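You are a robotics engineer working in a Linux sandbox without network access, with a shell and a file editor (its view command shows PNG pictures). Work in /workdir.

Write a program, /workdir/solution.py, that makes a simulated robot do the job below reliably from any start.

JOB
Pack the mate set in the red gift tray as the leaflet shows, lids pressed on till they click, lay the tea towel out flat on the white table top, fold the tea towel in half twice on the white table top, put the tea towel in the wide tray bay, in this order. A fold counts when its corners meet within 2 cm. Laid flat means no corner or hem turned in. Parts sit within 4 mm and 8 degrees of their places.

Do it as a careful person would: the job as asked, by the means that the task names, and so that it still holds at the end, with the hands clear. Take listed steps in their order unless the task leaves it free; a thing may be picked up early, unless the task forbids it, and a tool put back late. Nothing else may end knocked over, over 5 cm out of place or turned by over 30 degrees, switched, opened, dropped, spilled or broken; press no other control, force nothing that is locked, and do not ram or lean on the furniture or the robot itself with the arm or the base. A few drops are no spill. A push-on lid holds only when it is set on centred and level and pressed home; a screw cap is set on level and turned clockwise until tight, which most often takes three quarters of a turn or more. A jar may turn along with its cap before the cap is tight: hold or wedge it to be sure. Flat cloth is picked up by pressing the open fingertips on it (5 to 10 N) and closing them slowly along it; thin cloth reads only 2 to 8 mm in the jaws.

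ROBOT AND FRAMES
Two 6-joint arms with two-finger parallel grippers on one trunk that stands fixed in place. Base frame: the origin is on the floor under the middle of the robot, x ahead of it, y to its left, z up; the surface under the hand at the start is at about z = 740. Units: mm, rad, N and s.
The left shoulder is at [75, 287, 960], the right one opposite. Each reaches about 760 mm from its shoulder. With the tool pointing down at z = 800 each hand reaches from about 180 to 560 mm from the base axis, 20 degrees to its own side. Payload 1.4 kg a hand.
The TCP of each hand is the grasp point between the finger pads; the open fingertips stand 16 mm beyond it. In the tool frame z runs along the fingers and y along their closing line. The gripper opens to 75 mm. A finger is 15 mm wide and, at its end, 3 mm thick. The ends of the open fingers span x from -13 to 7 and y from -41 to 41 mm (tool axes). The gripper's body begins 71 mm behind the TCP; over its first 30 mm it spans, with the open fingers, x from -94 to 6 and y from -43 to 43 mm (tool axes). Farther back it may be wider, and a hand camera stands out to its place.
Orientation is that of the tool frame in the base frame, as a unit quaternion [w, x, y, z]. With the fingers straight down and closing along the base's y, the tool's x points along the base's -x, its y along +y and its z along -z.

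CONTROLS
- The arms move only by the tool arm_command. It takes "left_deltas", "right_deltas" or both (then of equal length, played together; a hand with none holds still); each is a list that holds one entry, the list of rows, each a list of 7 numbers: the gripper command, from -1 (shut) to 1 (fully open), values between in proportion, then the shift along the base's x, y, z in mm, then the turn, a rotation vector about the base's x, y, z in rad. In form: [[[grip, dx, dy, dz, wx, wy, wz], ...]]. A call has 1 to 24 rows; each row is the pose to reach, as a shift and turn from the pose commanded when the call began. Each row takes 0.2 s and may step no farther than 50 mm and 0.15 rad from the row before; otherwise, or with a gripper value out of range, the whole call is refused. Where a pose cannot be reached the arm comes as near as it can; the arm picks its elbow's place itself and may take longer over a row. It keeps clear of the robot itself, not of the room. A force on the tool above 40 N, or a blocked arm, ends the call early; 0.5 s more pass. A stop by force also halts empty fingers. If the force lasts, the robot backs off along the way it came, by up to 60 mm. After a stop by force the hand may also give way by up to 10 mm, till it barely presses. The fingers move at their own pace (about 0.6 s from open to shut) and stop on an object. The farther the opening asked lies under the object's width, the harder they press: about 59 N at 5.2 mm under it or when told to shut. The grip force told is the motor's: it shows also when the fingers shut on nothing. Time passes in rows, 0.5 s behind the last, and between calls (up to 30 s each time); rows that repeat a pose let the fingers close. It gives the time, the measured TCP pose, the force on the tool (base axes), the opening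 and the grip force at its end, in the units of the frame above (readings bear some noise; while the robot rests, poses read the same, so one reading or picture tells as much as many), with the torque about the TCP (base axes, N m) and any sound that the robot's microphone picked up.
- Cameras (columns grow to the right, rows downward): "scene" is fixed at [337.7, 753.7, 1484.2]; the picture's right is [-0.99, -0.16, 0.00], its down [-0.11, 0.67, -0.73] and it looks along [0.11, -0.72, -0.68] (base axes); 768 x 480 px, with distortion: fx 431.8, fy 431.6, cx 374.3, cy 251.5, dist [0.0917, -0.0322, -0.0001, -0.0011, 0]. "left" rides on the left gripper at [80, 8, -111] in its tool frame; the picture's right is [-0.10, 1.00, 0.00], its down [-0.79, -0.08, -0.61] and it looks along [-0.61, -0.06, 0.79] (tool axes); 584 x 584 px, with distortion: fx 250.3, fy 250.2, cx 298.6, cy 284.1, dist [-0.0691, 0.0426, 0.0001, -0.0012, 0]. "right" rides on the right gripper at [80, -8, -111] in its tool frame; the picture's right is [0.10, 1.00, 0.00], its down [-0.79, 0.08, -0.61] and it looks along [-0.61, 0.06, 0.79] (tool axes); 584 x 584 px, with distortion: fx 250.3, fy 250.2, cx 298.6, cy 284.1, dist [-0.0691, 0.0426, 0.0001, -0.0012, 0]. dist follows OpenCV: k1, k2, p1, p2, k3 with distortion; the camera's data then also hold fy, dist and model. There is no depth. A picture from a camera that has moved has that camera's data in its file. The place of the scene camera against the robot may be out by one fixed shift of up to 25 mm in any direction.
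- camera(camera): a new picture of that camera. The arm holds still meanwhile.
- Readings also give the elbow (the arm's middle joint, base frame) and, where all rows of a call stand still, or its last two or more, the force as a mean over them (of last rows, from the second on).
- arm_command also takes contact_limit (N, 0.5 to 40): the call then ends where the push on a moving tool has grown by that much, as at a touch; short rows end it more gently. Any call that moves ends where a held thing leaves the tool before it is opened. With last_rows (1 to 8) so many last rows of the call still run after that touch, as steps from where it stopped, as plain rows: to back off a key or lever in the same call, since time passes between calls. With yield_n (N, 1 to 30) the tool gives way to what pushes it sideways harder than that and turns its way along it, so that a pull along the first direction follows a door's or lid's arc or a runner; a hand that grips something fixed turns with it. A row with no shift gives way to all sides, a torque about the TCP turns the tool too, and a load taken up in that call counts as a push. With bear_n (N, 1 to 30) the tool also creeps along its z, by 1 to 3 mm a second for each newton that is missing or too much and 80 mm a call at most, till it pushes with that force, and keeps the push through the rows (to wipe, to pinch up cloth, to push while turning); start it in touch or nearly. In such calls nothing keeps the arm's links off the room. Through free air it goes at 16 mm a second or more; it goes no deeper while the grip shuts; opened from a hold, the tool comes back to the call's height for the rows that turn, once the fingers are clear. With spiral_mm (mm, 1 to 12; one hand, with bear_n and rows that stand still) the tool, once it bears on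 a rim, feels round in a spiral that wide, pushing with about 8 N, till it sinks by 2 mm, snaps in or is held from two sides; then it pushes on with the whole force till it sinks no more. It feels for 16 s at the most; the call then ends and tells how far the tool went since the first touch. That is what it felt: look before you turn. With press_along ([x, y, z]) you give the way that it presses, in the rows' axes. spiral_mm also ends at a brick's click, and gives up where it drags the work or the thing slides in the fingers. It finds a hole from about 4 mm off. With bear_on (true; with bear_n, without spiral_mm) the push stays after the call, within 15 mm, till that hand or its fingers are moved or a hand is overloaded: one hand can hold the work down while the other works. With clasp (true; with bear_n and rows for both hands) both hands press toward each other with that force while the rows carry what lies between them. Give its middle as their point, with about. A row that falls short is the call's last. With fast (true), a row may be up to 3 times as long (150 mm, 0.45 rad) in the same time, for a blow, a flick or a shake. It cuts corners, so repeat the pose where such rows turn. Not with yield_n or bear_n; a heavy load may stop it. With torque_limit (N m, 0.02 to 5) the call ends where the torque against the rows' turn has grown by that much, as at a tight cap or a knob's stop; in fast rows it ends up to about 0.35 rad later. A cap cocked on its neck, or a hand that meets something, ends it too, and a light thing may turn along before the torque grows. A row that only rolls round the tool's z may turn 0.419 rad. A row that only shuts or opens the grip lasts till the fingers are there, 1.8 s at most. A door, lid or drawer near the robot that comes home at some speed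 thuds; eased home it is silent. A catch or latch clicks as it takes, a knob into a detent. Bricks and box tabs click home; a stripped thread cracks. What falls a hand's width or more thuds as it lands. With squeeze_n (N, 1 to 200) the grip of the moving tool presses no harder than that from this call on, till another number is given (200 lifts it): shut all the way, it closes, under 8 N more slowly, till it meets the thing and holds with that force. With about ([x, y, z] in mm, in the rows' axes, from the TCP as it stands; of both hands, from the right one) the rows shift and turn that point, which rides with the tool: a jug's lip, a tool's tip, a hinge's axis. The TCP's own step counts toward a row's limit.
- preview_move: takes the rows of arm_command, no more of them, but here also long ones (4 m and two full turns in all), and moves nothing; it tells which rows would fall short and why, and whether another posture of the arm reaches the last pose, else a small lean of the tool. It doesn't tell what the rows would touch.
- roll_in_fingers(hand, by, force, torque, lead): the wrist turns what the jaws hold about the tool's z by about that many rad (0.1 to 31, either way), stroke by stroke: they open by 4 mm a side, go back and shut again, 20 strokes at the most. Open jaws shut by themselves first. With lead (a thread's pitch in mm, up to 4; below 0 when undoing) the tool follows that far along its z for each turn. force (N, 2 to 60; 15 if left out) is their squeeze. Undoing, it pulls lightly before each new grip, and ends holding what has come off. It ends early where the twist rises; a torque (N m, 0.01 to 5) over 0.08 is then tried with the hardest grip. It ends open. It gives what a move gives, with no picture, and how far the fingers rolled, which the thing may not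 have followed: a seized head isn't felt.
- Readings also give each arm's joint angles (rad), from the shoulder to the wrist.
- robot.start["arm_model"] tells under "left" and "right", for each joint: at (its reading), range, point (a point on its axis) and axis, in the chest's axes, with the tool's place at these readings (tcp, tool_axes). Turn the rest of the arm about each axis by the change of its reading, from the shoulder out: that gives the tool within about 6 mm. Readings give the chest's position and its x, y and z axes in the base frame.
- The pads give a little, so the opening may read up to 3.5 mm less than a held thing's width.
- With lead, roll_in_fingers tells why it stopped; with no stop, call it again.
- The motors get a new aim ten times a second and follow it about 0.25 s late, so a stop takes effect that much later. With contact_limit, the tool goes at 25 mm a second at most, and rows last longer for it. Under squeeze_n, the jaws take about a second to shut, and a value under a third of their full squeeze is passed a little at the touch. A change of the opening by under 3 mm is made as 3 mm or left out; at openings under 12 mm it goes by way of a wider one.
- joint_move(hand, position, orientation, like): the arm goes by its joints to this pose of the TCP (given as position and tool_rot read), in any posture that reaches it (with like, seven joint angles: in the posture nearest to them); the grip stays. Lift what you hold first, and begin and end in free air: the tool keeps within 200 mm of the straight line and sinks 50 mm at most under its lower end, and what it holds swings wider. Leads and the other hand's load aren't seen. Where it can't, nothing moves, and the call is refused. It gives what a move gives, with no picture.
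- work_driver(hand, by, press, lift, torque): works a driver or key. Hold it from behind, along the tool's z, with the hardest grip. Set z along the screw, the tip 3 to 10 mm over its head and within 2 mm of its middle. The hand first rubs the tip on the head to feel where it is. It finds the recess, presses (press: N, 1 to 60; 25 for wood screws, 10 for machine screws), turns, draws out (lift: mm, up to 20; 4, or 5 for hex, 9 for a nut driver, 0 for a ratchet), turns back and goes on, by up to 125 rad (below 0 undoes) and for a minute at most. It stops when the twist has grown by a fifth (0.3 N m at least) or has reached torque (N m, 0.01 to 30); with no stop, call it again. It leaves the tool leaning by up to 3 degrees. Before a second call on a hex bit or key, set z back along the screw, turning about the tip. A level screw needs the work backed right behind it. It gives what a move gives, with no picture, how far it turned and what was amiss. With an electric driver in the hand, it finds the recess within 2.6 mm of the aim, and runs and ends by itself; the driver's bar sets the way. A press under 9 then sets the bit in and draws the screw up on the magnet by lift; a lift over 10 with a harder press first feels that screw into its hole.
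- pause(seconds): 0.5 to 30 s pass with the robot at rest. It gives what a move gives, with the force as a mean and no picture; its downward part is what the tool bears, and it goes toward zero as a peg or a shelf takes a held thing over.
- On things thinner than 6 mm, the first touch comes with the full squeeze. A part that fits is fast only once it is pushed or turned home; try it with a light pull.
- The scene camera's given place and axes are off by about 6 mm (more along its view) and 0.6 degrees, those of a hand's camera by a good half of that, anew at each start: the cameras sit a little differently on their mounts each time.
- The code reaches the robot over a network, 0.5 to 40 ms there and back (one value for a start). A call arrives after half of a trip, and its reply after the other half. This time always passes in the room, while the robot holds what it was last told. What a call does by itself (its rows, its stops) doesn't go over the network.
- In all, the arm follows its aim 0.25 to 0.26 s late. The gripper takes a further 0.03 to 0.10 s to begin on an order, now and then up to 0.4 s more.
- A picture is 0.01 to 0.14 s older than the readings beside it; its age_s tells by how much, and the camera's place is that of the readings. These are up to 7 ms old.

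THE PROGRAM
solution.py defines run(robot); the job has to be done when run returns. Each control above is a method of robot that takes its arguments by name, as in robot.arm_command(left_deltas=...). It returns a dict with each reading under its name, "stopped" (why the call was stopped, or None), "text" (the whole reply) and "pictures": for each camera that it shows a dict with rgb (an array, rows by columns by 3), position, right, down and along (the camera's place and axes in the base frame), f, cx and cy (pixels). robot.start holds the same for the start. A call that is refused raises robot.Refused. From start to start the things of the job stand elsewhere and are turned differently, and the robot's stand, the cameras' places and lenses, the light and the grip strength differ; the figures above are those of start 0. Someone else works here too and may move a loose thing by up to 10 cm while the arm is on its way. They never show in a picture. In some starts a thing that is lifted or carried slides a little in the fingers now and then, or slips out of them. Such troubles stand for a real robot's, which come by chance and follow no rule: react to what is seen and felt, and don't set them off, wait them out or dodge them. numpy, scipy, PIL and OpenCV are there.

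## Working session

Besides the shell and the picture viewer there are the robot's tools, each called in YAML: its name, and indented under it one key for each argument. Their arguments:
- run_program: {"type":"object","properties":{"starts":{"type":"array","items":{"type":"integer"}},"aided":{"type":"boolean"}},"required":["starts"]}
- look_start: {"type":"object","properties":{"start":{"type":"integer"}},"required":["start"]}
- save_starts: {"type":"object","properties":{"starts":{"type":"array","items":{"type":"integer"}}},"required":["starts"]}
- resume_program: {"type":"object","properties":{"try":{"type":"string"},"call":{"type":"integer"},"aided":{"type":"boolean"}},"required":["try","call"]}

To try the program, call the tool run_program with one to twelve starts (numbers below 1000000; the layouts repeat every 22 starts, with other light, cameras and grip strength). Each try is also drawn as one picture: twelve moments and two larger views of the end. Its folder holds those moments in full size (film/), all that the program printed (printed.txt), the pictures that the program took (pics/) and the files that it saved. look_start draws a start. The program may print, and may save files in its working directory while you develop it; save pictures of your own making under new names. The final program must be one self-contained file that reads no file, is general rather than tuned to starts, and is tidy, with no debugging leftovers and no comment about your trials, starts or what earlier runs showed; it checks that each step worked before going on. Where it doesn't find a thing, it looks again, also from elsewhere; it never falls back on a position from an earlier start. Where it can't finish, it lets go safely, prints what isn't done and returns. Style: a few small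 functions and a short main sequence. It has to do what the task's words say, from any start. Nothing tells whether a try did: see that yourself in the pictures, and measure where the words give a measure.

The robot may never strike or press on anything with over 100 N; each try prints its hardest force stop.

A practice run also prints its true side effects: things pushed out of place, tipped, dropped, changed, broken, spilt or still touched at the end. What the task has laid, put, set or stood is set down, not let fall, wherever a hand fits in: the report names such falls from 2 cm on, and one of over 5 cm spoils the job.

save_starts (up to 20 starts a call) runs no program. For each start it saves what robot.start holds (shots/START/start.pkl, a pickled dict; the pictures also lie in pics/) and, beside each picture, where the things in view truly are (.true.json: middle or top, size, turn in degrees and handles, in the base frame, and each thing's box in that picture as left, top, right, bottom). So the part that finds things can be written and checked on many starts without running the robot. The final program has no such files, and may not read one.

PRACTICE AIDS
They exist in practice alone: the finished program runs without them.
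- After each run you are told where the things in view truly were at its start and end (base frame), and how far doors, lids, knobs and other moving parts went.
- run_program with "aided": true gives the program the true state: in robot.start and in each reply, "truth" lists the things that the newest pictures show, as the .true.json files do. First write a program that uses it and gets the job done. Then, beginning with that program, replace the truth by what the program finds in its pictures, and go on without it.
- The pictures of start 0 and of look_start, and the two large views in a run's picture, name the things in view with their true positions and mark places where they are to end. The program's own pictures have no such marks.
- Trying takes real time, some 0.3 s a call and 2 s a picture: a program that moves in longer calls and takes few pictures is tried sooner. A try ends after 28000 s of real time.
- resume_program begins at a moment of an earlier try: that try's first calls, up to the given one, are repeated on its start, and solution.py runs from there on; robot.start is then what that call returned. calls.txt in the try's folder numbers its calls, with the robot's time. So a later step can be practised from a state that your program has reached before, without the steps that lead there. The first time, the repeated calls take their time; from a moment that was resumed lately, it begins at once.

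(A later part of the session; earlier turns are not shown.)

run_program:
  starts: [3,5,10,23,28,30,46,48,51,66,75,78]
  aided: true

```text
start 3: the program ran to its end; ended at 354 s after 207 calls; force stops 0; side effects: mate towel is still touched; picture: runs/038_start3/film.png
truly, at the start (base frame, mm): green yerba tin middle [656.0, -364.0, 787.0], turned 65.0 degrees; pink sugar tin middle [577.0, -576.0, 789.0], turned 74.0 degrees; orange coffee tin middle [618.0, -161.0, 787.0], turned 132.0 degrees; wooden mate cup middle [600.0, -465.0, 785.0], turned -90.0 degrees; steel drinking straw middle [517.0, -510.0, 770.0], turned -90.0 degrees; green tin lid middle [518.0, -215.0, 754.0], turned -90.0 degrees; pink tin lid middle [518.0, -295.0, 754.0], turned -90.0 degrees; orange tin lid middle [518.0, -375.0, 754.0], turned -90.0 degrees; tea towel middle [360.0, 95.0, 769.0], its own corners [[335.0, 73.0, 741.0], [496.0, 90.0, 741.0], [413.0, 27.0, 782.0], [222.0, 47.0, 741.0]], 17% lying open; white table top top [520.0, -90.0, 740.0], turned -90.0 degrees; wide tray bay top [310.0, -301.0, 745.0], turned -90.0 degrees; red gift tray middle [310.0, -390.0, 757.0], turned -90.0 degrees; mate set board middle [560.0, -390.0, 758.0], turned -90.0 degrees
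truly, at the end (base frame, mm): green yerba tin middle [656.0, -364.0, 787.0], turned 65.0 degrees; pink sugar tin middle [577.0, -576.0, 789.0], turned 74.0 degrees; orange coffee tin middle [618.0, -161.0, 787.0], turned 132.0 degrees; wooden mate cup middle [600.0, -465.0, 785.0], turned -90.0 degrees; steel drinking straw middle [517.0, -510.0, 770.0], turned -90.0 degrees; green tin lid middle [518.0, -215.0, 754.0], turned -90.0 degrees; pink tin lid middle [518.0, -295.0, 754.0], turned -90.0 degrees; orange tin lid middle [518.0, -375.0, 754.0], turned -90.0 degrees; tea towel middle [366.0, 58.0, 746.0], its own corners [[340.0, -81.0, 748.0], [286.0, -59.0, 741.0], [318.0, -38.0, 743.0], [341.0, -80.0, 747.0]], 29% lying open; white table top top [520.0, -90.0, 740.0], turned -90.0 degrees; wide tray bay top [310.0, -301.0, 745.0], turned -90.0 degrees; mate set leaflet middle [782.0, -24.0, 873.0], turned -88.0 degrees; red gift tray middle [310.0, -390.0, 757.0], turned -90.0 degrees; mate set board middle [560.0, -390.0, 758.0], turned -90.0 degrees
ion.py", line 1125, in take_layers
    raise Trouble("the towel's end could not be gripped")
<run_path>.Trouble: the towel's end could not be gripped

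start 5: the program ran to its end; ended at 493 s after 291 calls; force stops 0; side effects: none; picture: runs/038_start5/film.png
truly, at the start (base frame, mm): green yerba tin middle [632.0, -253.0, 789.0], turned -157.0 degrees; pink sugar tin middle [595.0, -361.0, 789.0], turned -1.0 degrees; orange coffee tin middle [600.0, -169.0, 789.0], turned -90.0 degrees; wooden mate cup middle [570.0, -456.0, 785.0], turned -109.0 degrees; steel drinking straw middle [516.0, -464.0, 770.0], turned -90.0 degrees; green tin lid middle [518.0, -169.0, 754.0], turned -90.0 degrees; pink tin lid middle [517.0, -249.0, 754.0], turned -90.0 degrees; orange tin lid middle [517.0, -329.0, 754.0], turned -90.0 degrees; tea towel middle [332.0, 164.0, 763.0], its own corners [[307.0, 150.0, 741.0], [471.0, 162.0, 741.0], [387.0, 92.0, 770.0], [204.0, 137.0, 741.0]], 18% lying open; white table top top [520.0, -40.0, 740.0], turned -90.0 degrees; wide tray bay top [310.0, -251.0, 745.0], turned -90.0 degrees; red gift tray middle [310.0, -340.0, 757.0], turned -90.0 degrees; mate set board middle [559.0, -344.0, 758.0], turned -90.0 degrees
truly, at the end (base frame, mm): green yerba tin middle [632.0, -253.0, 789.0], turned -157.0 degrees; pink sugar tin middle [595.0, -361.0, 789.0], turned -1.0 degrees; orange coffee tin middle [600.0, -169.0, 789.0], turned -90.0 degrees; wooden mate cup middle [570.0, -456.0, 785.0], turned -109.0 degrees; steel drinking straw middle [516.0, -464.0, 770.0], turned -90.0 degrees; green tin lid middle [518.0, -169.0, 754.0], turned -90.0 degrees; pink tin lid middle [517.0, -249.0, 754.0], turned -90.0 degrees; orange tin lid middle [517.0, -329.0, 754.0], turned -90.0 degrees; tea towel middle [337.0, -260.0, 756.0], its own corners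 [[429.0, -327.0, 758.0], [425.0, -269.0, 746.0], [435.0, -311.0, 746.0], [433.0, -340.0, 747.0]], 21% lying open; white table top top [520.0, -40.0, 740.0], turned -90.0 degrees; wide tray bay top [306.0, -271.0, 745.0], turned -89.0 degrees; red gift tray middle [308.0, -360.0, 757.0], turned -89.0 degrees; mate set board middle [559.0, -344.0, 758.0], turned -90.0 degrees

start 10: the program ran to its end; ended at 432 s after 244 calls; force stops 1, the hardest at 40 N; side effects: none; picture: runs/038_start10/film.png
truly, at the start (base frame, mm): green yerba tin middle [600.0, -295.0, 789.0], turned -90.0 degrees; pink sugar tin middle [632.0, -442.0, 789.0], turned 76.0 degrees; orange coffee tin middle [624.0, -193.0, 789.0], turned 11.0 degrees; wooden mate cup middle [653.0, -540.0, 783.0], turned -80.0 degrees; steel drinking straw middle [517.0, -509.0, 770.0], turned -90.0 degrees; green tin lid middle [518.0, -215.0, 754.0], turned -90.0 degrees; pink tin lid middle [518.0, -295.0, 754.0], turned -90.0 degrees; orange tin lid middle [518.0, -375.0, 754.0], turned -90.0 degrees; tea towel middle [400.0, 82.0, 764.0], its own corners [[393.0, 62.0, 741.0], [519.0, 151.0, 741.0], [489.0, 43.0, 741.0], [286.0, 1.0, 741.0]], 18% lying open; white table top top [520.0, -90.0, 740.0], turned -90.0 degrees; wide tray bay top [310.0, -301.0, 745.0], turned -90.0 degrees; red gift tray middle [310.0, -390.0, 757.0], turned -90.0 degrees; mate set leaflet middle [693.0, 92.0, 873.0], turned -104.0 degrees; mate set board middle [560.0, -390.0, 758.0], turned -90.0 degrees
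truly, at the end (base frame, mm): green yerba tin middle [600.0, -295.0, 789.0], turned -90.0 degrees; pink sugar tin middle [632.0, -442.0, 789.0], turned 76.0 degrees; orange coffee tin middle [624.0, -193.0, 789.0], turned 11.0 degrees; wooden mate cup middle [653.0, -540.0, 783.0], turned -80.0 degrees; steel drinking straw middle [517.0, -509.0, 770.0], turned -90.0 degrees; green tin lid middle [518.0, -215.0, 754.0], turned -90.0 degrees; pink tin lid middle [518.0, -295.0, 754.0], turned -90.0 degrees; orange tin lid middle [518.0, -375.0, 754.0], turned -90.0 degrees; tea towel middle [311.0, -226.0, 757.0], its own corners [[384.0, -343.0, 746.0], [252.0, -59.0, 741.0], [246.0, -91.0, 741.0], [339.0, -310.0, 746.0]], 30% lying open; white table top top [520.0, -90.0, 740.0], turned -90.0 degrees; wide tray bay top [310.0, -301.0, 745.0], turned -90.0 degrees; red gift tray middle [310.0, -390.0, 757.0], turned -90.0 degrees; mate set board middle [560.0, -390.0, 758.0], turned -90.0 degrees

start 23: the program ran to its end; ended at 348 s after 276 calls; force stops 0; side effects: none; picture: runs/038_start23/film.png
truly, at the start (base frame, mm): green yerba tin middle [655.0, -243.0, 787.0], turned -5.0 degrees; pink sugar tin middle [600.0, -325.0, 789.0], turned -90.0 degrees; orange coffee tin middle [634.0, -424.0, 789.0], turned -105.0 degrees; wooden mate cup middle [594.0, -520.0, 785.0], turned 111.0 degrees; steel drinking straw middle [518.0, -459.0, 770.0], turned -90.0 degrees; green tin lid middle [518.0, -165.0, 754.0], turned -90.0 degrees; pink tin lid middle [518.0, -245.0, 754.0], turned -90.0 degrees; orange tin lid middle [518.0, -325.0, 754.0], turned -90.0 degrees; tea towel middle [335.0, 210.0, 766.0], its own corners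 [[324.0, 186.0, 741.0], [462.0, 234.0, 741.0], [404.0, 150.0, 759.0], [213.0, 160.0, 741.0]], 16% lying open; white table top top [520.0, -40.0, 740.0], turned -90.0 degrees; wide tray bay top [310.0, -251.0, 745.0], turned -90.0 degrees; red gift tray middle [310.0, -340.0, 757.0], turned -90.0 degrees; mate set board middle [560.0, -340.0, 758.0], turned -90.0 degrees
truly, at the end (base frame, mm): green yerba tin middle [655.0, -243.0, 787.0], turned -5.0 degrees; pink sugar tin middle [600.0, -325.0, 789.0], turned -90.0 degrees; orange coffee tin middle [634.0, -424.0, 789.0], turned -105.0 degrees; wooden mate cup middle [594.0, -520.0, 785.0], turned 111.0 degrees; steel drinking straw middle [518.0, -459.0, 770.0], turned -90.0 degrees; green tin lid middle [518.0, -165.0, 754.0], turned -90.0 degrees; pink tin lid middle [518.0, -245.0, 754.0], turned -90.0 degrees; orange tin lid middle [518.0, -325.0, 754.0], turned -90.0 degrees; tea towel middle [417.0, 190.0, 742.0], its own corners [[619.0, 390.0, 741.0], [544.0, -68.0, 752.0], [215.0, -21.0, 741.0], [279.0, 441.0, 752.0]], 96% lying open; white table top top [520.0, -40.0, 740.0], turned -90.0 degrees; wide tray bay top [311.0, -252.0, 745.0], turned -90.0 degrees; mate set board middle [560.0, -340.0, 758.0], turned -90.0 degrees; red gift tray middle [311.0, -341.0, 757.0], turned -90.0 degrees; mate set leaflet middle [708.0, 145.0, 873.0], turned -106.0 degrees
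, line 1072, in first_fold
    raise Trouble("the towel's corners could not be pinched")
<run_path>.Trouble: the towel's corners could not be pinched

start 28: the program ran to its end; ended at 240 s after 207 calls; force stops 0; side effects: none; picture: runs/038_start28/film.png
truly, at the start (base frame, mm): green yerba tin middle [600.0, -245.0, 789.0], turned -90.0 degrees; pink sugar tin middle [632.0, -364.0, 789.0], turned 147.0 degrees; orange coffee tin middle [600.0, -165.0, 789.0], turned -90.0 degrees; wooden mate cup middle [637.0, -480.0, 785.0], turned -118.0 degrees; steel drinking straw middle [517.0, -459.0, 770.0], turned -90.0 degrees; green tin lid middle [518.0, -165.0, 754.0], turned -90.0 degrees; pink tin lid middle [518.0, -245.0, 754.0], turned -90.0 degrees; orange tin lid middle [518.0, -325.0, 754.0], turned -90.0 degrees; tea towel middle [408.0, 182.0, 765.0], its own corners [[392.0, 166.0, 741.0], [545.0, 198.0, 741.0], [468.0, 118.0, 756.0], [273.0, 133.0, 741.0]], 18% lying open; white table top top [520.0, -40.0, 740.0], turned -90.0 degrees; wide tray bay top [310.0, -251.0, 745.0], turned -90.0 degrees; red gift tray middle [310.0, -340.0, 757.0], turned -90.0 degrees; mate set board middle [560.0, -340.0, 758.0], turned -90.0 degrees
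truly, at the end (base frame, mm): green yerba tin middle [600.0, -245.0, 789.0], turned -90.0 degrees; pink sugar tin middle [632.0, -364.0, 789.0], turned 147.0 degrees; orange coffee tin middle [600.0, -165.0, 789.0], turned -90.0 degrees; wooden mate cup middle [637.0, -480.0, 785.0], turned -118.0 degrees; steel drinking straw middle [517.0, -459.0, 770.0], turned -90.0 degrees; green tin lid middle [518.0, -165.0, 754.0], turned -90.0 degrees; pink tin lid middle [518.0, -245.0, 754.0], turned -90.0 degrees; orange tin lid middle [518.0, -325.0, 754.0], turned -90.0 degrees; tea towel middle [379.0, 158.0, 742.0], its own corners [[541.0, 395.0, 741.0], [543.0, -75.0, 741.0], [244.0, -86.0, 741.0], [188.0, 380.0, 750.0]], 93% lying open; white table top top [520.0, -40.0, 740.0], turned -90.0 degrees; wide tray bay top [310.0, -251.0, 745.0], turned -90.0 degrees; red gift tray middle [310.0, -340.0, 757.0], turned -90.0 degrees; mate set board middle [560.0, -340.0, 758.0], turned -90.0 degrees; mate set leaflet middle [736.0, 158.0, 873.0], turned -106.0 degrees
, line 1072, in first_fold
    raise Trouble("the towel's corners could not be pinched")
<run_path>.Trouble: the towel's corners could not be pinched

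start 30: the program ran to its end; ended at 220 s after 166 calls; force stops 1, the hardest at 40 N; side effects: none; picture: runs/038_start30/film.png
truly, at the start (base frame, mm): green yerba tin middle [600.0, -295.0, 789.0], turned -90.0 degrees; pink sugar tin middle [652.0, -375.0, 787.0], turned 88.0 degrees; orange coffee tin middle [633.0, -177.0, 789.0], turned 21.0 degrees; wooden mate cup middle [585.0, -514.0, 785.0], turned 179.0 degrees; steel drinking straw middle [517.0, -509.0, 770.0], turned -90.0 degrees; green tin lid middle [511.0, -178.0, 754.0], turned 0.0 degrees; pink tin lid middle [518.0, -295.0, 754.0], turned -90.0 degrees; orange tin lid middle [518.0, -375.0, 754.0], turned -90.0 degrees; tea towel middle [377.0, 111.0, 766.0], its own corners [[368.0, 85.0, 741.0], [513.0, 118.0, 741.0], [435.0, 43.0, 762.0], [239.0, 62.0, 741.0]], 17% lying open; white table top top [520.0, -90.0, 740.0], turned -90.0 degrees; wide tray bay top [310.0, -301.0, 745.0], turned -90.0 degrees; red gift tray middle [310.0, -390.0, 757.0], turned -90.0 degrees; mate set board middle [560.0, -390.0, 758.0], turned -90.0 degrees
truly, at the end (base frame, mm): green yerba tin middle [600.0, -295.0, 789.0], turned -90.0 degrees; pink sugar tin middle [652.0, -375.0, 787.0], turned 88.0 degrees; orange coffee tin middle [633.0, -177.0, 789.0], turned 21.0 degrees; wooden mate cup middle [585.0, -514.0, 785.0], turned 179.0 degrees; steel drinking straw middle [517.0, -509.0, 770.0], turned -90.0 degrees; green tin lid middle [511.0, -178.0, 754.0], turned 0.0 degrees; pink tin lid middle [518.0, -295.0, 754.0], turned -90.0 degrees; orange tin lid middle [518.0, -375.0, 754.0], turned -90.0 degrees; tea towel middle [379.0, 150.0, 742.0], its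 own corners [[557.0, 381.0, 741.0], [531.0, -86.0, 743.0], [214.0, -86.0, 741.0], [223.0, 371.0, 741.0]], 95% lying open; white table top top [520.0, -90.0, 740.0], turned -90.0 degrees; wide tray bay top [310.0, -301.0, 745.0], turned -90.0 degrees; red gift tray middle [310.0, -390.0, 757.0], turned -90.0 degrees; mate set board middle [560.0, -390.0, 758.0], turned -90.0 degrees; mate set leaflet middle [788.0, -5.0, 873.0], turned -90.0 degrees
, line 1072, in first_fold
    raise Trouble("the towel's corners could not be pinched")
<run_path>.Trouble: the towel's corners could not be pinched

start 46: the program ran to its end; ended at 415 s after 225 calls; force stops 1, the hardest at 40 N; side effects: none; picture: runs/038_start46/film.png
truly, at the start (base frame, mm): green yerba tin middle [600.0, -245.0, 789.0], turned -90.0 degrees; pink sugar tin middle [617.0, -336.0, 789.0], turned -146.0 degrees; orange coffee tin middle [602.0, -134.0, 789.0], turned 124.0 degrees; wooden mate cup middle [633.0, -499.0, 785.0], turned -156.0 degrees; steel drinking straw middle [517.0, -459.0, 770.0], turned -90.0 degrees; green tin lid middle [518.0, -165.0, 754.0], turned -90.0 degrees; pink tin lid middle [518.0, -245.0, 754.0], turned -90.0 degrees; orange tin lid middle [518.0, -325.0, 754.0], turned -90.0 degrees; tea towel middle [377.0, 155.0, 764.0], its own corners [[360.0, 144.0, 741.0], [521.0, 132.0, 741.0], [421.0, 77.0, 741.0], [236.0, 141.0, 741.0]], 18% lying open; white table top top [520.0, -40.0, 740.0], turned -90.0 degrees; wide tray bay top [310.0, -251.0, 745.0], turned -90.0 degrees; red gift tray middle [310.0, -340.0, 757.0], turned -90.0 degrees; mate set board middle [560.0, -340.0, 758.0], turned -90.0 degrees; mate set leaflet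 middle [736.0, 167.0, 873.0], turned -82.0 degrees
truly, at the end (base frame, mm): green yerba tin middle [600.0, -245.0, 789.0], turned -90.0 degrees; pink sugar tin middle [617.0, -336.0, 789.0], turned -146.0 degrees; orange coffee tin middle [602.0, -134.0, 789.0], turned 124.0 degrees; wooden mate cup middle [633.0, -499.0, 785.0], turned -156.0 degrees; steel drinking straw middle [517.0, -459.0, 770.0], turned -90.0 degrees; green tin lid middle [518.0, -165.0, 754.0], turned -90.0 degrees; pink tin lid middle [518.0, -245.0, 754.0], turned -90.0 degrees; orange tin lid middle [518.0, -325.0, 754.0], turned -90.0 degrees; tea towel middle [304.0, -139.0, 759.0], its own corners [[255.0, -216.0, 746.0], [267.0, -16.0, 741.0], [252.0, 6.0, 741.0], [402.0, -307.0, 746.0]], 33% lying open; white table top top [520.0, -40.0, 740.0], turned -90.0 degrees; wide tray bay top [310.0, -251.0, 745.0], turned -90.0 degrees; red gift tray middle [310.0, -340.0, 757.0], turned -90.0 degrees; mate set board middle [560.0, -340.0, 758.0], turned -90.0 degrees

start 48: the program ran to its end; ended at 323 s after 189 calls; force stops 1, the hardest at 40 N; side effects: none; picture: runs/038_start48/film.png
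truly, at the start (base frame, mm): green yerba tin middle [592.0, -232.0, 789.0], turned -15.0 degrees; pink sugar tin middle [567.0, -465.0, 789.0], turned 86.0 degrees; orange coffee tin middle [628.0, -91.0, 789.0], turned 49.0 degrees; wooden mate cup middle [636.0, -323.0, 785.0], turned -68.0 degrees; steel drinking straw middle [515.0, -419.0, 770.0], turned -90.0 degrees; green tin lid middle [516.0, -125.0, 754.0], turned -90.0 degrees; pink tin lid middle [516.0, -205.0, 754.0], turned -90.0 degrees; orange tin lid middle [516.0, -285.0, 754.0], turned -90.0 degrees; tea towel middle [365.0, 202.0, 764.0], its own corners [[334.0, 200.0, 741.0], [498.0, 203.0, 741.0], [412.0, 131.0, 741.0], [206.0, 194.0, 741.0]], 19% lying open; white table top top [520.0, 10.0, 740.0], turned -90.0 degrees; wide tray bay top [310.0, -201.0, 745.0], turned -90.0 degrees; red gift tray middle [310.0, -290.0, 757.0], turned -90.0 degrees; mate set leaflet middle [697.0, 200.0, 873.0], turned -76.0 degrees; mate set board middle [558.0, -300.0, 758.0], turned -90.0 degrees
truly, at the end (base frame, mm): green yerba tin middle [592.0, -232.0, 789.0], turned -15.0 degrees; pink sugar tin middle [567.0, -465.0, 789.0], turned 86.0 degrees; orange coffee tin middle [628.0, -91.0, 789.0], turned 49.0 degrees; wooden mate cup middle [636.0, -323.0, 785.0], turned -68.0 degrees; steel drinking straw middle [515.0, -419.0, 770.0], turned -90.0 degrees; green tin lid middle [516.0, -125.0, 754.0], turned -90.0 degrees; pink tin lid middle [516.0, -205.0, 754.0], turned -90.0 degrees; orange tin lid middle [516.0, -285.0, 754.0], turned -90.0 degrees; tea towel middle [315.0, -132.0, 760.0], its own corners [[421.0, -252.0, 771.0], [258.0, -4.0, 741.0], [227.0, -49.0, 742.0], [432.0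, -239.0, 746.0]], 27% lying open; white table top top [520.0, 10.0, 740.0], turned -90.0 degrees; wide tray bay top [311.0, -217.0, 745.0], turned -91.0 degrees; red gift tray middle [310.0, -306.0, 757.0], turned -91.0 degrees; mate set board middle [558.0, -300.0, 758.0], turned -90.0 degrees

start 51: the program ran to its end; ended at 336 s after 195 calls; force stops 0; side effects: none; picture: runs/038_start51/film.png
truly, at the start (base frame, mm): green yerba tin middle [653.0, -193.0, 787.0], turned 25.0 degrees; pink sugar tin middle [600.0, -275.0, 789.0], turned -90.0 degrees; orange coffee tin middle [618.0, -63.0, 787.0], turned 147.0 degrees; wooden mate cup middle [575.0, -405.0, 785.0], turned 17.0 degrees; steel drinking straw middle [517.0, -410.0, 770.0], turned -90.0 degrees; green tin lid middle [518.0, -115.0, 754.0], turned -90.0 degrees; pink tin lid middle [518.0, -195.0, 754.0], turned -90.0 degrees; orange tin lid middle [518.0, -275.0, 754.0], turned -90.0 degrees; tea towel middle [388.0, 191.0, 763.0], its own corners [[368.0, 174.0, 741.0], [525.0, 175.0, 741.0], [434.0, 114.0, 749.0], [222.0, 211.0, 742.0]], 19% lying open; white table top top [520.0, 10.0, 740.0], turned -90.0 degrees; wide tray bay top [310.0, -201.0, 745.0], turned -90.0 degrees; red gift tray middle [310.0, -290.0, 757.0], turned -90.0 degrees; mate set board middle [560.0, -290.0, 758.0], turned -90.0 degrees
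truly, at the end (base frame, mm): green yerba tin middle [653.0, -193.0, 787.0], turned 25.0 degrees; pink sugar tin middle [600.0, -275.0, 789.0], turned -90.0 degrees; orange coffee tin middle [618.0, -63.0, 787.0], turned 147.0 degrees; wooden mate cup middle [575.0, -405.0, 785.0], turned 17.0 degrees; steel drinking straw middle [517.0, -410.0, 770.0], turned -90.0 degrees; green tin lid middle [518.0, -115.0, 754.0], turned -90.0 degrees; pink tin lid middle [518.0, -195.0, 754.0], turned -90.0 degrees; orange tin lid middle [518.0, -275.0, 754.0], turned -90.0 degrees; tea towel middle [286.0, -155.0, 768.0], its own corners [[185.0, -155.0, 766.0], [141.0, -94.0, 769.0], [428.0, -236.0, 750.0], [412.0, -239.0, 746.0]], 21% lying open; white table top top [520.0, 10.0, 740.0], turned -90.0 degrees; wide tray bay top [308.0, -217.0, 745.0], turned -90.0 degrees; red gift tray middle [308.0, -306.0, 757.0], turned -90.0 degrees; mate set board middle [560.0, -290.0, 758.0], turned -90.0 degrees

start 66: the program ran to its end; ended at 414 s after 301 calls; force stops 0; side effects: none; picture: runs/038_start66/film.png
truly, at the start (base frame, mm): green yerba tin middle [650.0, -295.0, 789.0], turned -90.0 degrees; pink sugar tin middle [650.0, -375.0, 789.0], turned -90.0 degrees; orange coffee tin middle [650.0, -215.0, 789.0], turned -90.0 degrees; wooden mate cup middle [675.0, -500.0, 785.0], turned 43.0 degrees; steel drinking straw middle [568.0, -509.0, 770.0], turned -90.0 degrees; green tin lid middle [568.0, -215.0, 754.0], turned -90.0 degrees; pink tin lid middle [568.0, -295.0, 754.0], turned -90.0 degrees; orange tin lid middle [568.0, -375.0, 754.0], turned -90.0 degrees; tea towel middle [382.0, 142.0, 766.0], its own corners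 [[357.0, 121.0, 741.0], [512.0, 184.0, 741.0], [450.0, 94.0, 749.0], [258.0, 61.0, 741.0]], 17% lying open; white table top top [570.0, -90.0, 740.0], turned -90.0 degrees; wide tray bay top [360.0, -301.0, 745.0], turned -90.0 degrees; red gift tray middle [360.0, -390.0, 757.0], turned -90.0 degrees; mate set board middle [610.0, -390.0, 758.0], turned -90.0 degrees
truly, at the end (base frame, mm): green yerba tin middle [650.0, -295.0, 789.0], turned -90.0 degrees; pink sugar tin middle [650.0, -375.0, 789.0], turned -90.0 degrees; orange coffee tin middle [650.0, -215.0, 789.0], turned -90.0 degrees; wooden mate cup middle [675.0, -500.0, 785.0], turned 43.0 degrees; steel drinking straw middle [568.0, -509.0, 770.0], turned -90.0 degrees; green tin lid middle [568.0, -215.0, 754.0], turned -90.0 degrees; pink tin lid middle [568.0, -295.0, 754.0], turned -90.0 degrees; orange tin lid middle [568.0, -375.0, 754.0], turned -90.0 degrees; tea towel middle [381.0, 181.0, 741.0], its own corners [[563.0, 412.0, 741.0], [555.0, -59.0, 741.0], [204.0, -50.0, 741.0], [207.0, 420.0, 741.0]], 99% lying open; white table top top [570.0, -90.0, 740.0], turned -90.0 degrees; wide tray bay top [360.0, -301.0, 745.0], turned -90.0 degrees; red gift tray middle [360.0, -390.0, 757.0], turned -90.0 degrees; mate set board middle [610.0, -390.0, 758.0], turned -90.0 degrees
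, line 1072, in first_fold
    raise Trouble("the towel's corners could not be pinched")
<run_path>.Trouble: the towel's corners could not be pinched

start 75: the program ran to its end; ended at 281 s after 161 calls; force stops 0; side effects: none; picture: runs/038_start75/film.png
truly, at the start (base frame, mm): green yerba tin middle [596.0, -503.0, 789.0], turned -16.0 degrees; pink sugar tin middle [600.0, -325.0, 789.0], turned -90.0 degrees; orange coffee tin middle [607.0, -113.0, 787.0], turned -124.0 degrees; wooden mate cup middle [627.0, -405.0, 785.0], turned -103.0 degrees; steel drinking straw middle [517.0, -460.0, 770.0], turned -90.0 degrees; green tin lid middle [518.0, -165.0, 754.0], turned -90.0 degrees; pink tin lid middle [613.0, -246.0, 754.0], turned 74.0 degrees; orange tin lid middle [518.0, -325.0, 754.0], turned -90.0 degrees; tea towel middle [350.0, 132.0, 766.0], its own corners [[326.0, 122.0, 741.0], [482.0, 113.0, 741.0], [385.0, 41.0, 741.0], [212.0, 101.0, 741.0]], 19% lying open; white table top top [520.0, -40.0, 740.0], turned -90.0 degrees; wide tray bay top [310.0, -251.0, 745.0], turned -90.0 degrees; red gift tray middle [310.0, -340.0, 757.0], turned -90.0 degrees; mate set board middle [560.0, -340.0, 758.0], turned -90.0 degrees
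truly, at the end (base frame, mm): green yerba tin middle [596.0, -503.0, 789.0], turned -16.0 degrees; pink sugar tin middle [600.0, -325.0, 789.0], turned -90.0 degrees; orange coffee tin middle [607.0, -112.0, 787.0], turned -126.0 degrees; wooden mate cup middle [627.0, -405.0, 785.0], turned -103.0 degrees; steel drinking straw middle [517.0, -460.0, 770.0], turned -90.0 degrees; green tin lid middle [518.0, -165.0, 754.0], turned -90.0 degrees; pink tin lid middle [613.0, -246.0, 754.0], turned 74.0 degrees; orange tin lid middle [518.0, -325.0, 754.0], turned -90.0 degrees; tea towel middle [387.0, 163.0, 741.0], its own corners [[569.0, 391.0, 741.0], [525.0, -39.0, 741.0], [210.0, -65.0, 742.0], [237.0, 389.0, 741.0]], 99% lying open; white table top top [520.0, -40.0, 740.0], turned -90.0 degrees; wide tray bay top [310.0, -251.0, 745.0], turned -90.0 degrees; red gift tray middle [310.0, -340.0, 757.0], turned -90.0 degrees; mate set board middle [560.0, -340.0, 758.0], turned -90.0 degrees
~~~~~~^^^
  File "solution.py", line 1036, in spread
    raise Trouble("the towel does not lie flat")
<run_path>.Trouble: the towel does not lie flat

start 78: the program ran to its end; ended at 349 s after 280 calls; force stops 0; side effects: none; picture: runs/038_start78/film.png
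truly, at the start (base frame, mm): green yerba tin middle [600.0, -295.0, 789.0], turned -90.0 degrees; pink sugar tin middle [600.0, -375.0, 789.0], turned -90.0 degrees; orange coffee tin middle [600.0, -215.0, 789.0], turned -90.0 degrees; wooden mate cup middle [656.0, -499.0, 783.0], turned -96.0 degrees; steel drinking straw middle [517.0, -509.0, 770.0], turned -90.0 degrees; green tin lid middle [516.0, -169.0, 753.0], turned 18.0 degrees; pink tin lid middle [518.0, -295.0, 754.0], turned -90.0 degrees; orange tin lid middle [518.0, -375.0, 754.0], turned -90.0 degrees; tea towel middle [409.0, 132.0, 764.0], its own corners [[399.0, 112.0, 741.0], [532.0, 190.0, 741.0], [489.0, 76.0, 741.0], [299.0, 53.0, 741.0]], 18% lying open; white table top top [520.0, -90.0, 740.0], turned -90.0 degrees; wide tray bay top [310.0, -301.0, 745.0], turned -90.0 degrees; red gift tray middle [310.0, -390.0, 757.0], turned -90.0 degrees; mate set board middle [560.0, -390.0, 758.0], turned -90.0 degrees
truly, at the end (base frame, mm): green yerba tin middle [600.0, -295.0, 789.0], turned -90.0 degrees; pink sugar tin middle [600.0, -375.0, 789.0], turned -90.0 degrees; orange coffee tin middle [600.0, -215.0, 789.0], turned -90.0 degrees; wooden mate cup middle [656.0, -499.0, 783.0], turned -96.0 degrees; steel drinking straw middle [517.0, -509.0, 770.0], turned -90.0 degrees; green tin lid middle [516.0, -169.0, 753.0], turned 18.0 degrees; pink tin lid middle [518.0, -295.0, 754.0], turned -90.0 degrees; orange tin lid middle [518.0, -375.0, 754.0], turned -90.0 degrees; tea towel middle [395.0, 170.0, 742.0], its own corners [[559.0, 412.0, 741.0], [583.0, -54.0, 743.0], [240.0, -77.0, 741.0], [208.0, 389.0, 742.0]], 98% lying open; white table top top [520.0, -90.0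, 740.0], turned -90.0 degrees; wide tray bay top [310.0, -301.0, 745.0], turned -90.0 degrees; red gift tray middle [310.0, -390.0, 757.0], turned -90.0 degrees; mate set board middle [560.0, -390.0, 758.0], turned -90.0 degrees; mate set leaflet middle [771.0, -19.0, 873.0], turned -89.0 degrees
, line 1072, in first_fold
    raise Trouble("the towel's corners could not be pinched")
<run_path>.Trouble: the towel's corners could not be pinched
```

```bash
cd /workdir; for s in 3 5 10 23 28 30 46 48 51 66 75 78; do echo "== $s"; grep -E "^(STATE|FLAT|turned|seen|RESULT|LAYERS|variant)" runs/038_start$s/log.txt | grep -v "turned \[\]" | cut -c1-170; done
```

```text
== 3
variant {'lays': 3, 'cheat': True, 'grip': 'flat', 'v': 80}
STATE 0 (array([-303., -491., -233., -245., -304., -273.]), array([741., 741., 782., 741.]), 0.17, 825.0) []
STATE 1 (array([ -2., -18.,   5., -54., -11.,   4.]), array([741., 753., 743., 741.]), 0.94, 759.0) ['near']
STATE 2 (array([ 5.,  4., -5., -2., -1.,  4.]), array([741., 752., 743., 741.]), 0.98, 752.0) ['near', 'far']
FLAT 2 True
seen [272.9 -73.9 742. ] 97 true [278.1 -76.2 742. ]
seen [251.9 397.7 742. ] -89 true [256.1 391.8 742. ]
RESULT laid 393.1470421197109 371.0 03:[-23,33,-1] 12:[-19,-30,-1] 32:[-23,407,0] max 471
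seen None None true [307.1 -52.2 742. ]
seen None None true [258.1 382.8 742. ]
RESULT fold1 03:[-8,22,-2] 12:[-33,-19,-2] 32:[-49,435,0] max 477 766.0
LAYERS 4.3 11.4 [[20.0, -4.0, 0.0], [0.0, 0.0, 0.0], [0.0, 0.0, 0.0], [4.0, -1.0, 0.0]]
seen None None true [306.1 -52.2 742. ]
RESULT laid 03:[2,36,-5] 12:[-34,-18,-2] 32:[12,15,23] max 86
seen None None true [333.1  -7.2 742. ]
RESULT fold2 03:[1,84,19] 12:[-34,-18,-2] 32:[24,-38,20] max 96 782.0 0.28
LAYERS 0.0 38.2 [[7.0, -75.0, -34.0], [12.0, 11.0, 0.0], [10.0, 14.0, 0.0], [9.0, 10.0, -16.0]]
== 5
variant {'lays': 3, 'cheat': True, 'grip': 'flat', 'v': 80}
STATE 0 (array([-301., -483., -245., -240., -313., -277.]), array([741., 741., 770., 741.]), 0.18, 816.0) []
turned [array([427., 201.])]
STATE 1 (array([-207., -329., -208., -207., -194., -122.]), array([741., 742., 749., 769.]), 0.35, 793.0) ['near']
STATE 2 (array([ -76., -141.,  -89., -291., -196.,  -54.]), array([755., 741., 741., 741.]), 0.61, 782.0) ['near', 'far']
STATE 3 (array([ 6.,  5.,  0., -7., -3.,  2.]), array([741., 741., 741., 741.]), 0.98, 751.0) ['near', 'far', 'near']
FLAT 3 True
seen [291.9  -5.2 742. ] 87 true [299.5 -12.1 742. ]
seen None None true [335.5 455.9 742. ]
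RESULT laid 379.1428413239135 364.0 03:[-4,22,-1] 12:[-9,-34,-2] 32:[29,416,0] max 473
seen None None true [301.5 -14.1 742. ]
seen None None true [333.5 460.9 742. ]
RESULT fold1 03:[8,5,0] 12:[-2,-3,-2] 32:[24,470,-2] max 479 786.0
LAYERS 3.0 17.2 [[9.0, -1.0, 0.0], [0.0, 0.0, 0.0], [0.0, 0.0, 0.0], [3.0, -1.0, 0.0]]
seen None None true [301.5 -12.1 742. ]
RESULT laid 03:[29,-14,18] 12:[-1,-3,-2] 32:[16,60,51] max 98
seen [304.3 -11.2 745. ] 92 true [311.5 -21.1 742. ]
RESULT fold2 03:[22,-4,2] 12:[-1,-3,-2] 32:[-9,3,19] max 27 787.0 0.24
LAYERS 8.0 17.5 [[2.0, 5.0, 5.0], [19.0, 4.0, 0.0], [11.0, 2.0, -2.0], [-2.0, 4.0, 2.0]]
RESULT bayhang 03:[-17,17,11] 12:[-18,25,-10] 32:[-8,-55,19] max 86
RESULT baylaid 03:[-5,19,8] 12:[-12,44,0] 32:[-1,-28,8] max 73
RESULT bay 03:[-4,13,11] 12:[-10,42,0] 32:[-2,-29,1] max 71 794.0 [119.6 -60.7   4.2]
== 10
variant {'lays': 3, 'cheat': True, 'grip': 'flat', 'v': 80}
STATE 0 (array([-311., -484., -226., -237., -304., -258.]), array([741., 741., 741., 741.]), 0.18, 818.0) []
turned [array([160., -39.])]
STATE 1 (array([  7., -16.,  -0., -24.,   6.,  -1.]), array([741., 741., 742., 745.]), 0.97, 757.0) ['near']
STATE 2 (array([ 6., -7., -4., -5.,  8.,  2.]), array([741., 741., 752., 745.]), 0.98, 752.0) ['near', 'far']
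FLAT 2 True
seen [251.2 -44.8 742. ] 82 true [256.9 -46.7 742. ]
seen [303.4 427.1 742. ] -98 true [311.9 416.3 742. ]
RESULT laid 380.13055058393326 375.0 03:[7,27,-1] 12:[-7,-43,-1] 32:[41,394,0] max 467
seen None None true [256.9 -41.7 742. ]
seen None None true [305.9 393.3 742. ]
RESULT fold1 03:[5,24,-2] 12:[-2,-7,-2] 32:[49,435,0] max 469 771.0
LAYERS 8.7 50.5 [[20.0, -3.0, 0.0], [0.0, -1.0, 0.0], [0.0, 0.0, 0.0], [10.0, 0.0, 2.0]]
seen [256.4 -45.3 745. ] 86 true [256.9 -41.7 742. ]
RESULT laid 03:[34,46,-19] 12:[-2,1,-2] 32:[-3,19,23] max 72
seen [268.9 -71.3 745. ] 92 true [262.9 -66.7 742. ]
RESULT fold2 03:[14,0,20] 12:[-2,1,-1] 32:[-7,-17,-1] max 28 777.0 0.26
LAYERS 3.8 9.6 [[-2.0, 1.0, -8.0], [0.0, 2.0, 0.0], [0.0, 2.0, 0.0], [8.0, -3.0, 0.0]]
RESULT bayhang 03:[-11,-47,55] 12:[6,32,0] 32:[-26,-230,135] max 365
RESULT baylaid 03:[41,-27,0] 12:[6,32,0] 32:[93,-219,5] max 306
RESULT bay 03:[45,-33,0] 12:[6,32,0] 32:[93,-219,5] max 313 793.0 [ -5.6 100.3  -1.5]
== 23
variant {'lays': 3, 'cheat': True, 'grip': 'push', 'v': 80}
STATE 0 (array([-319., -494., -235., -247., -322., -274.]), array([741., 741., 759., 741.]), 0.16, 825.0) []
STATE 1 (array([-15., -39., -78.,   0., -33., -14.]), array([741., 752., 741., 741.]), 0.91, 773.0) ['near']
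turned [array([626., 387.])]
STATE 2 (array([ -1.,  -4.,  -5., -15.,  -8.,   2.]), array([741., 752., 741., 752.]), 0.96, 756.0) ['near', 'far']
FLAT 2 False
== 28
variant {'lays': 3, 'cheat': True, 'grip': 'push', 'v': 80}
turned [array([468.,  94.])]
STATE 0 (array([-309., -492., -226., -238., -302., -269.]), array([741., 741., 756., 741.]), 0.18, 819.0) []
STATE 1 (array([ 5.,  1., -9.,  8.,  6.,  5.]), array([741., 741., 741., 750.]), 0.99, 753.0) ['near']
FLAT 1 True
== 30
variant {'lays': 3, 'cheat': True, 'grip': 'push', 'v': 80}
STATE 0 (array([-316., -502., -218., -241., -302., -268.]), array([741., 741., 762., 741.]), 0.17, 824.0) []
STATE 1 (array([  4.,   5., -19., -10., -26.,  -9.]), array([741., 743., 741., 741.]), 0.96, 757.0) ['near']
FLAT 1 True
== 46
variant {'lays': 3, 'cheat': True, 'grip': 'flat', 'v': 40}
STATE 0 (array([-304., -491., -225., -235., -296., -269.]), array([741., 741., 741., 741.]), 0.18, 819.0) []
STATE 1 (array([  5., -11.,  -9., -20.,  -9.,  -8.]), array([741., 743., 741., 744.]), 0.95, 757.0) ['near']
STATE 2 (array([12., 11., -9.,  2., -6.,  0.]), array([741., 743., 745., 743.]), 0.98, 754.0) ['near', 'far']
FLAT 2 True
seen [274.8 -20.8 742. ] 100 true [275.8 -24.9 742. ]
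seen [263.1 455.5 742. ] -94 true [266.8 448.1 742. ]
RESULT laid 376.7619981095961 374.0 03:[-18,30,1] 12:[-8,-35,-2] 32:[-9,409,3] max 474
seen None None true [276.8 -21.9 742. ]
seen [254.3 443.7 745. ] -91 true [258.8 440.1 742. ]
RESULT fold1 03:[-3,9,-3] 12:[-2,-6,-2] 32:[-18,462,3] max 477 769.0
LAYERS 2.5 52.8 [[3.0, 3.0, 1.0], [-1.0, 2.0, 0.0], [-2.0, 0.0, 0.0], [11.0, -9.0, 20.0]]
seen [256.3 -18.2 745. ] 92 true [270.8 -21.9 742. ]
RESULT laid 03:[-87,227,-41] 12:[11,-2,-3] 32:[15,16,39] max 259
seen None None true [278.8 -19.9 742. ]
RESULT fold2 03:[-89,239,-30] 12:[19,-3,0] 32:[24,3,31] max 259 793.0 0.31
LAYERS 1.4 53.4 [[0.0, 0.0, 0.0], [0.0, 11.0, 0.0], [-5.0, 10.0, 0.0], [-4.0, 2.0, -8.0]]
RESULT bayhang 03:[41,93,-191] 12:[15,-22,0] 32:[-45,-314,202] max 376
RESULT baylaid 03:[-152,89,-6] 12:[15,-22,0] 32:[156,-311,11] max 348
RESULT bay 03:[-147,91,0] 12:[15,-22,0] 32:[150,-313,5] max 347 796.0 [-16.6 117.8  -1.5]
== 48
variant {'lays': 3, 'cheat': True, 'grip': 'flat', 'v': 40}
STATE 0 (array([-301., -477., -221., -237., -289., -250.]), array([741., 741., 741., 741.]), 0.19, 819.0) []
STATE 1 (array([ -2.,  -2.,   0.,  -5., -11., -10.]), array([741., 743., 755., 744.]), 0.96, 758.0) ['near']
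FLAT 1 True
seen None None true [274.9  41.  742. ]
seen [296.3 509.7 742. ] -107 true [308.9 505.  742. ]
RESULT laid 382.3991673420281 367.0 03:[-4,31,-2] 12:[-17,-25,-1] 32:[21,409,1] max 466
seen None None true [287.9  20.  742. ]
seen None None true [314.9 468.  742. ]
RESULT fold1 03:[-13,26,-2] 12:[-15,1,-5] 32:[27,448,-3] max 474 781.0
LAYERS 3.8 9.0 [[23.0, -10.0, 0.0], [0.0, 1.0, 0.0], [0.0, 1.0, 0.0], [14.0, -4.0, 3.0]]
seen None None true [288.9  20.  742. ]
RESULT laid 03:[7,29,-1] 12:[-10,4,-7] 32:[15,35,24] max 74
seen None None true [260.9 -12.  742. ]
RESULT fold2 03:[-12,-17,12] 12:[-6,4,-1] 32:[-5,-15,13] max 46 781.0 0.26
LAYERS 2.9 50.0 [[-5.0, 7.0, 7.0], [-1.0, 0.0, 0.0], [-3.0, -2.0, -2.0], [1.0, -18.0, 8.0]]
RESULT bayhang 03:[-34,20,-2] 12:[31,44,0] 32:[-34,-185,246] max 342
RESULT baylaid 03:[-10,-22,6] 12:[30,45,-1] 32:[194,-178,39] max 293
RESULT bay 03:[-11,-13,25] 12:[31,45,-1] 32:[205,-190,4] max 298 794.0 [25.7 65.   5. ]
== 51
variant {'lays': 3, 'cheat': True, 'grip': 'flat', 'v': 40}
STATE 0 (array([-308., -492., -198., -239., -276., -232.]), array([741., 741., 749., 742.]), 0.19, 820.0) []
STATE 1 (array([  7.,  -0.,  -4.,   8.,  -0., -10.]), array([741., 743., 741., 741.]), 0.98, 754.0) ['near']
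FLAT 1 False
seen [305.4  16.5 742. ] 98 true [308.8  13.  742. ]
seen [261.5 490.3 742. ] -87 true [282.8 484.  742. ]
RESULT laid 375.3101377251003 375.0 03:[-6,27,-2] 12:[-20,-30,-1] 32:[-39,415,1] max 473
seen None None true [314.8  23.  742. ]
seen None None true [284.8 472.  742. ]
RESULT fold1 03:[-3,15,-2] 12:[-10,-13,-2] 32:[-30,449,0] max 478 774.0
LAYERS 1.5 54.3 [[6.0, -26.0, 6.0], [0.0, 0.0, 0.0], [0.0, 0.0, 0.0], [2.0, -24.0, 0.0]]
seen None None true [314.8  23.  742. ]
RESULT laid 03:[-73,111,-29] 12:[-7,-11,-7] 32:[-14,39,22] max 180
seen None None true [293.8  64.  742. ]
RESULT fold2 03:[-71,105,-29] 12:[-4,-10,-7] 32:[-14,48,22] max 182 785.0 0.3
LAYERS 4.2 7.1 [[-7.0, 7.0, 0.0], [6.0, 41.0, 0.0], [-5.0, 64.0, 6.0], [9.0, 27.0, 2.0]]
RESULT bayhang 03:[-10,104,-196] 12:[-57,159,-213] 32:[-19,-6,-2] max 272
RESULT baylaid 03:[-209,92,-5] 12:[-263,145,-3] 32:[-9,-7,2] max 300
RESULT bay 03:[-227,84,20] 12:[-287,142,19] 32:[-16,-3,-4] max 321 811.0 [-15.6  20.   12.8]
== 66
variant {'lays': 3, 'cheat': True, 'grip': 'ridge', 'v': 80}
STATE 0 (array([-298., -485., -233., -240., -299., -270.]), array([741., 741., 749., 741.]), 0.17, 822.0) []
STATE 1 (array([  7.,  -9.,  -1., -21.,   5.,   4.]), array([741., 741., 741., 741.]), 0.97, 757.0) ['near']
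turned [array([219., 422.])]
STATE 2 (array([ 10.,   7., -42.,   3., -21.,   3.]), array([741., 741., 741., 741.]), 0.96, 758.0) ['near', 'far']
STATE 3 (array([6., 4., 7., 1., 8., 3.]), array([741., 741., 741., 741.]), 0.98, 747.0) ['near', 'far', 'far']
FLAT 3 True
== 75
variant {'lays': 3, 'cheat': True, 'grip': 'ridge', 'v': 80}
STATE 0 (array([-309., -481., -233., -228., -311., -282.]), array([741., 741., 741., 741.]), 0.19, 821.0) []
STATE 1 (array([  3., -65., -19., -67., -20., -42.]), array([741., 742., 741., 741.]), 0.93, 760.0) ['near']
turned [array([202., -53.])]
STATE 2 (array([-24.,  -8., -23., -44., -75., -26.]), array([741., 741., 741., 741.]), 0.93, 761.0) ['near', 'far']
turned [array([550., -79.])]
STATE 3 (array([-33.,  -1., -17., -33., -66., -10.]), array([741., 741., 742., 741.]), 0.99, 754.0) ['near', 'far', 'far']
== 78
variant {'lays': 3, 'cheat': True, 'grip': 'ridge', 'v': 80}
STATE 0 (array([-311., -484., -233., -227., -311., -274.]), array([741., 741., 741., 741.]), 0.18, 817.0) []
STATE 1 (array([  8.,   3., -20., -27., -20.,   5.]), array([741., 742., 741., 742.]), 0.94, 761.0) ['near']
STATE 2 (array([10., 11., -8.,  5., -1.,  4.]), array([741., 743., 741., 742.]), 0.98, 751.0) ['near', 'far']
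FLAT 2 True
```

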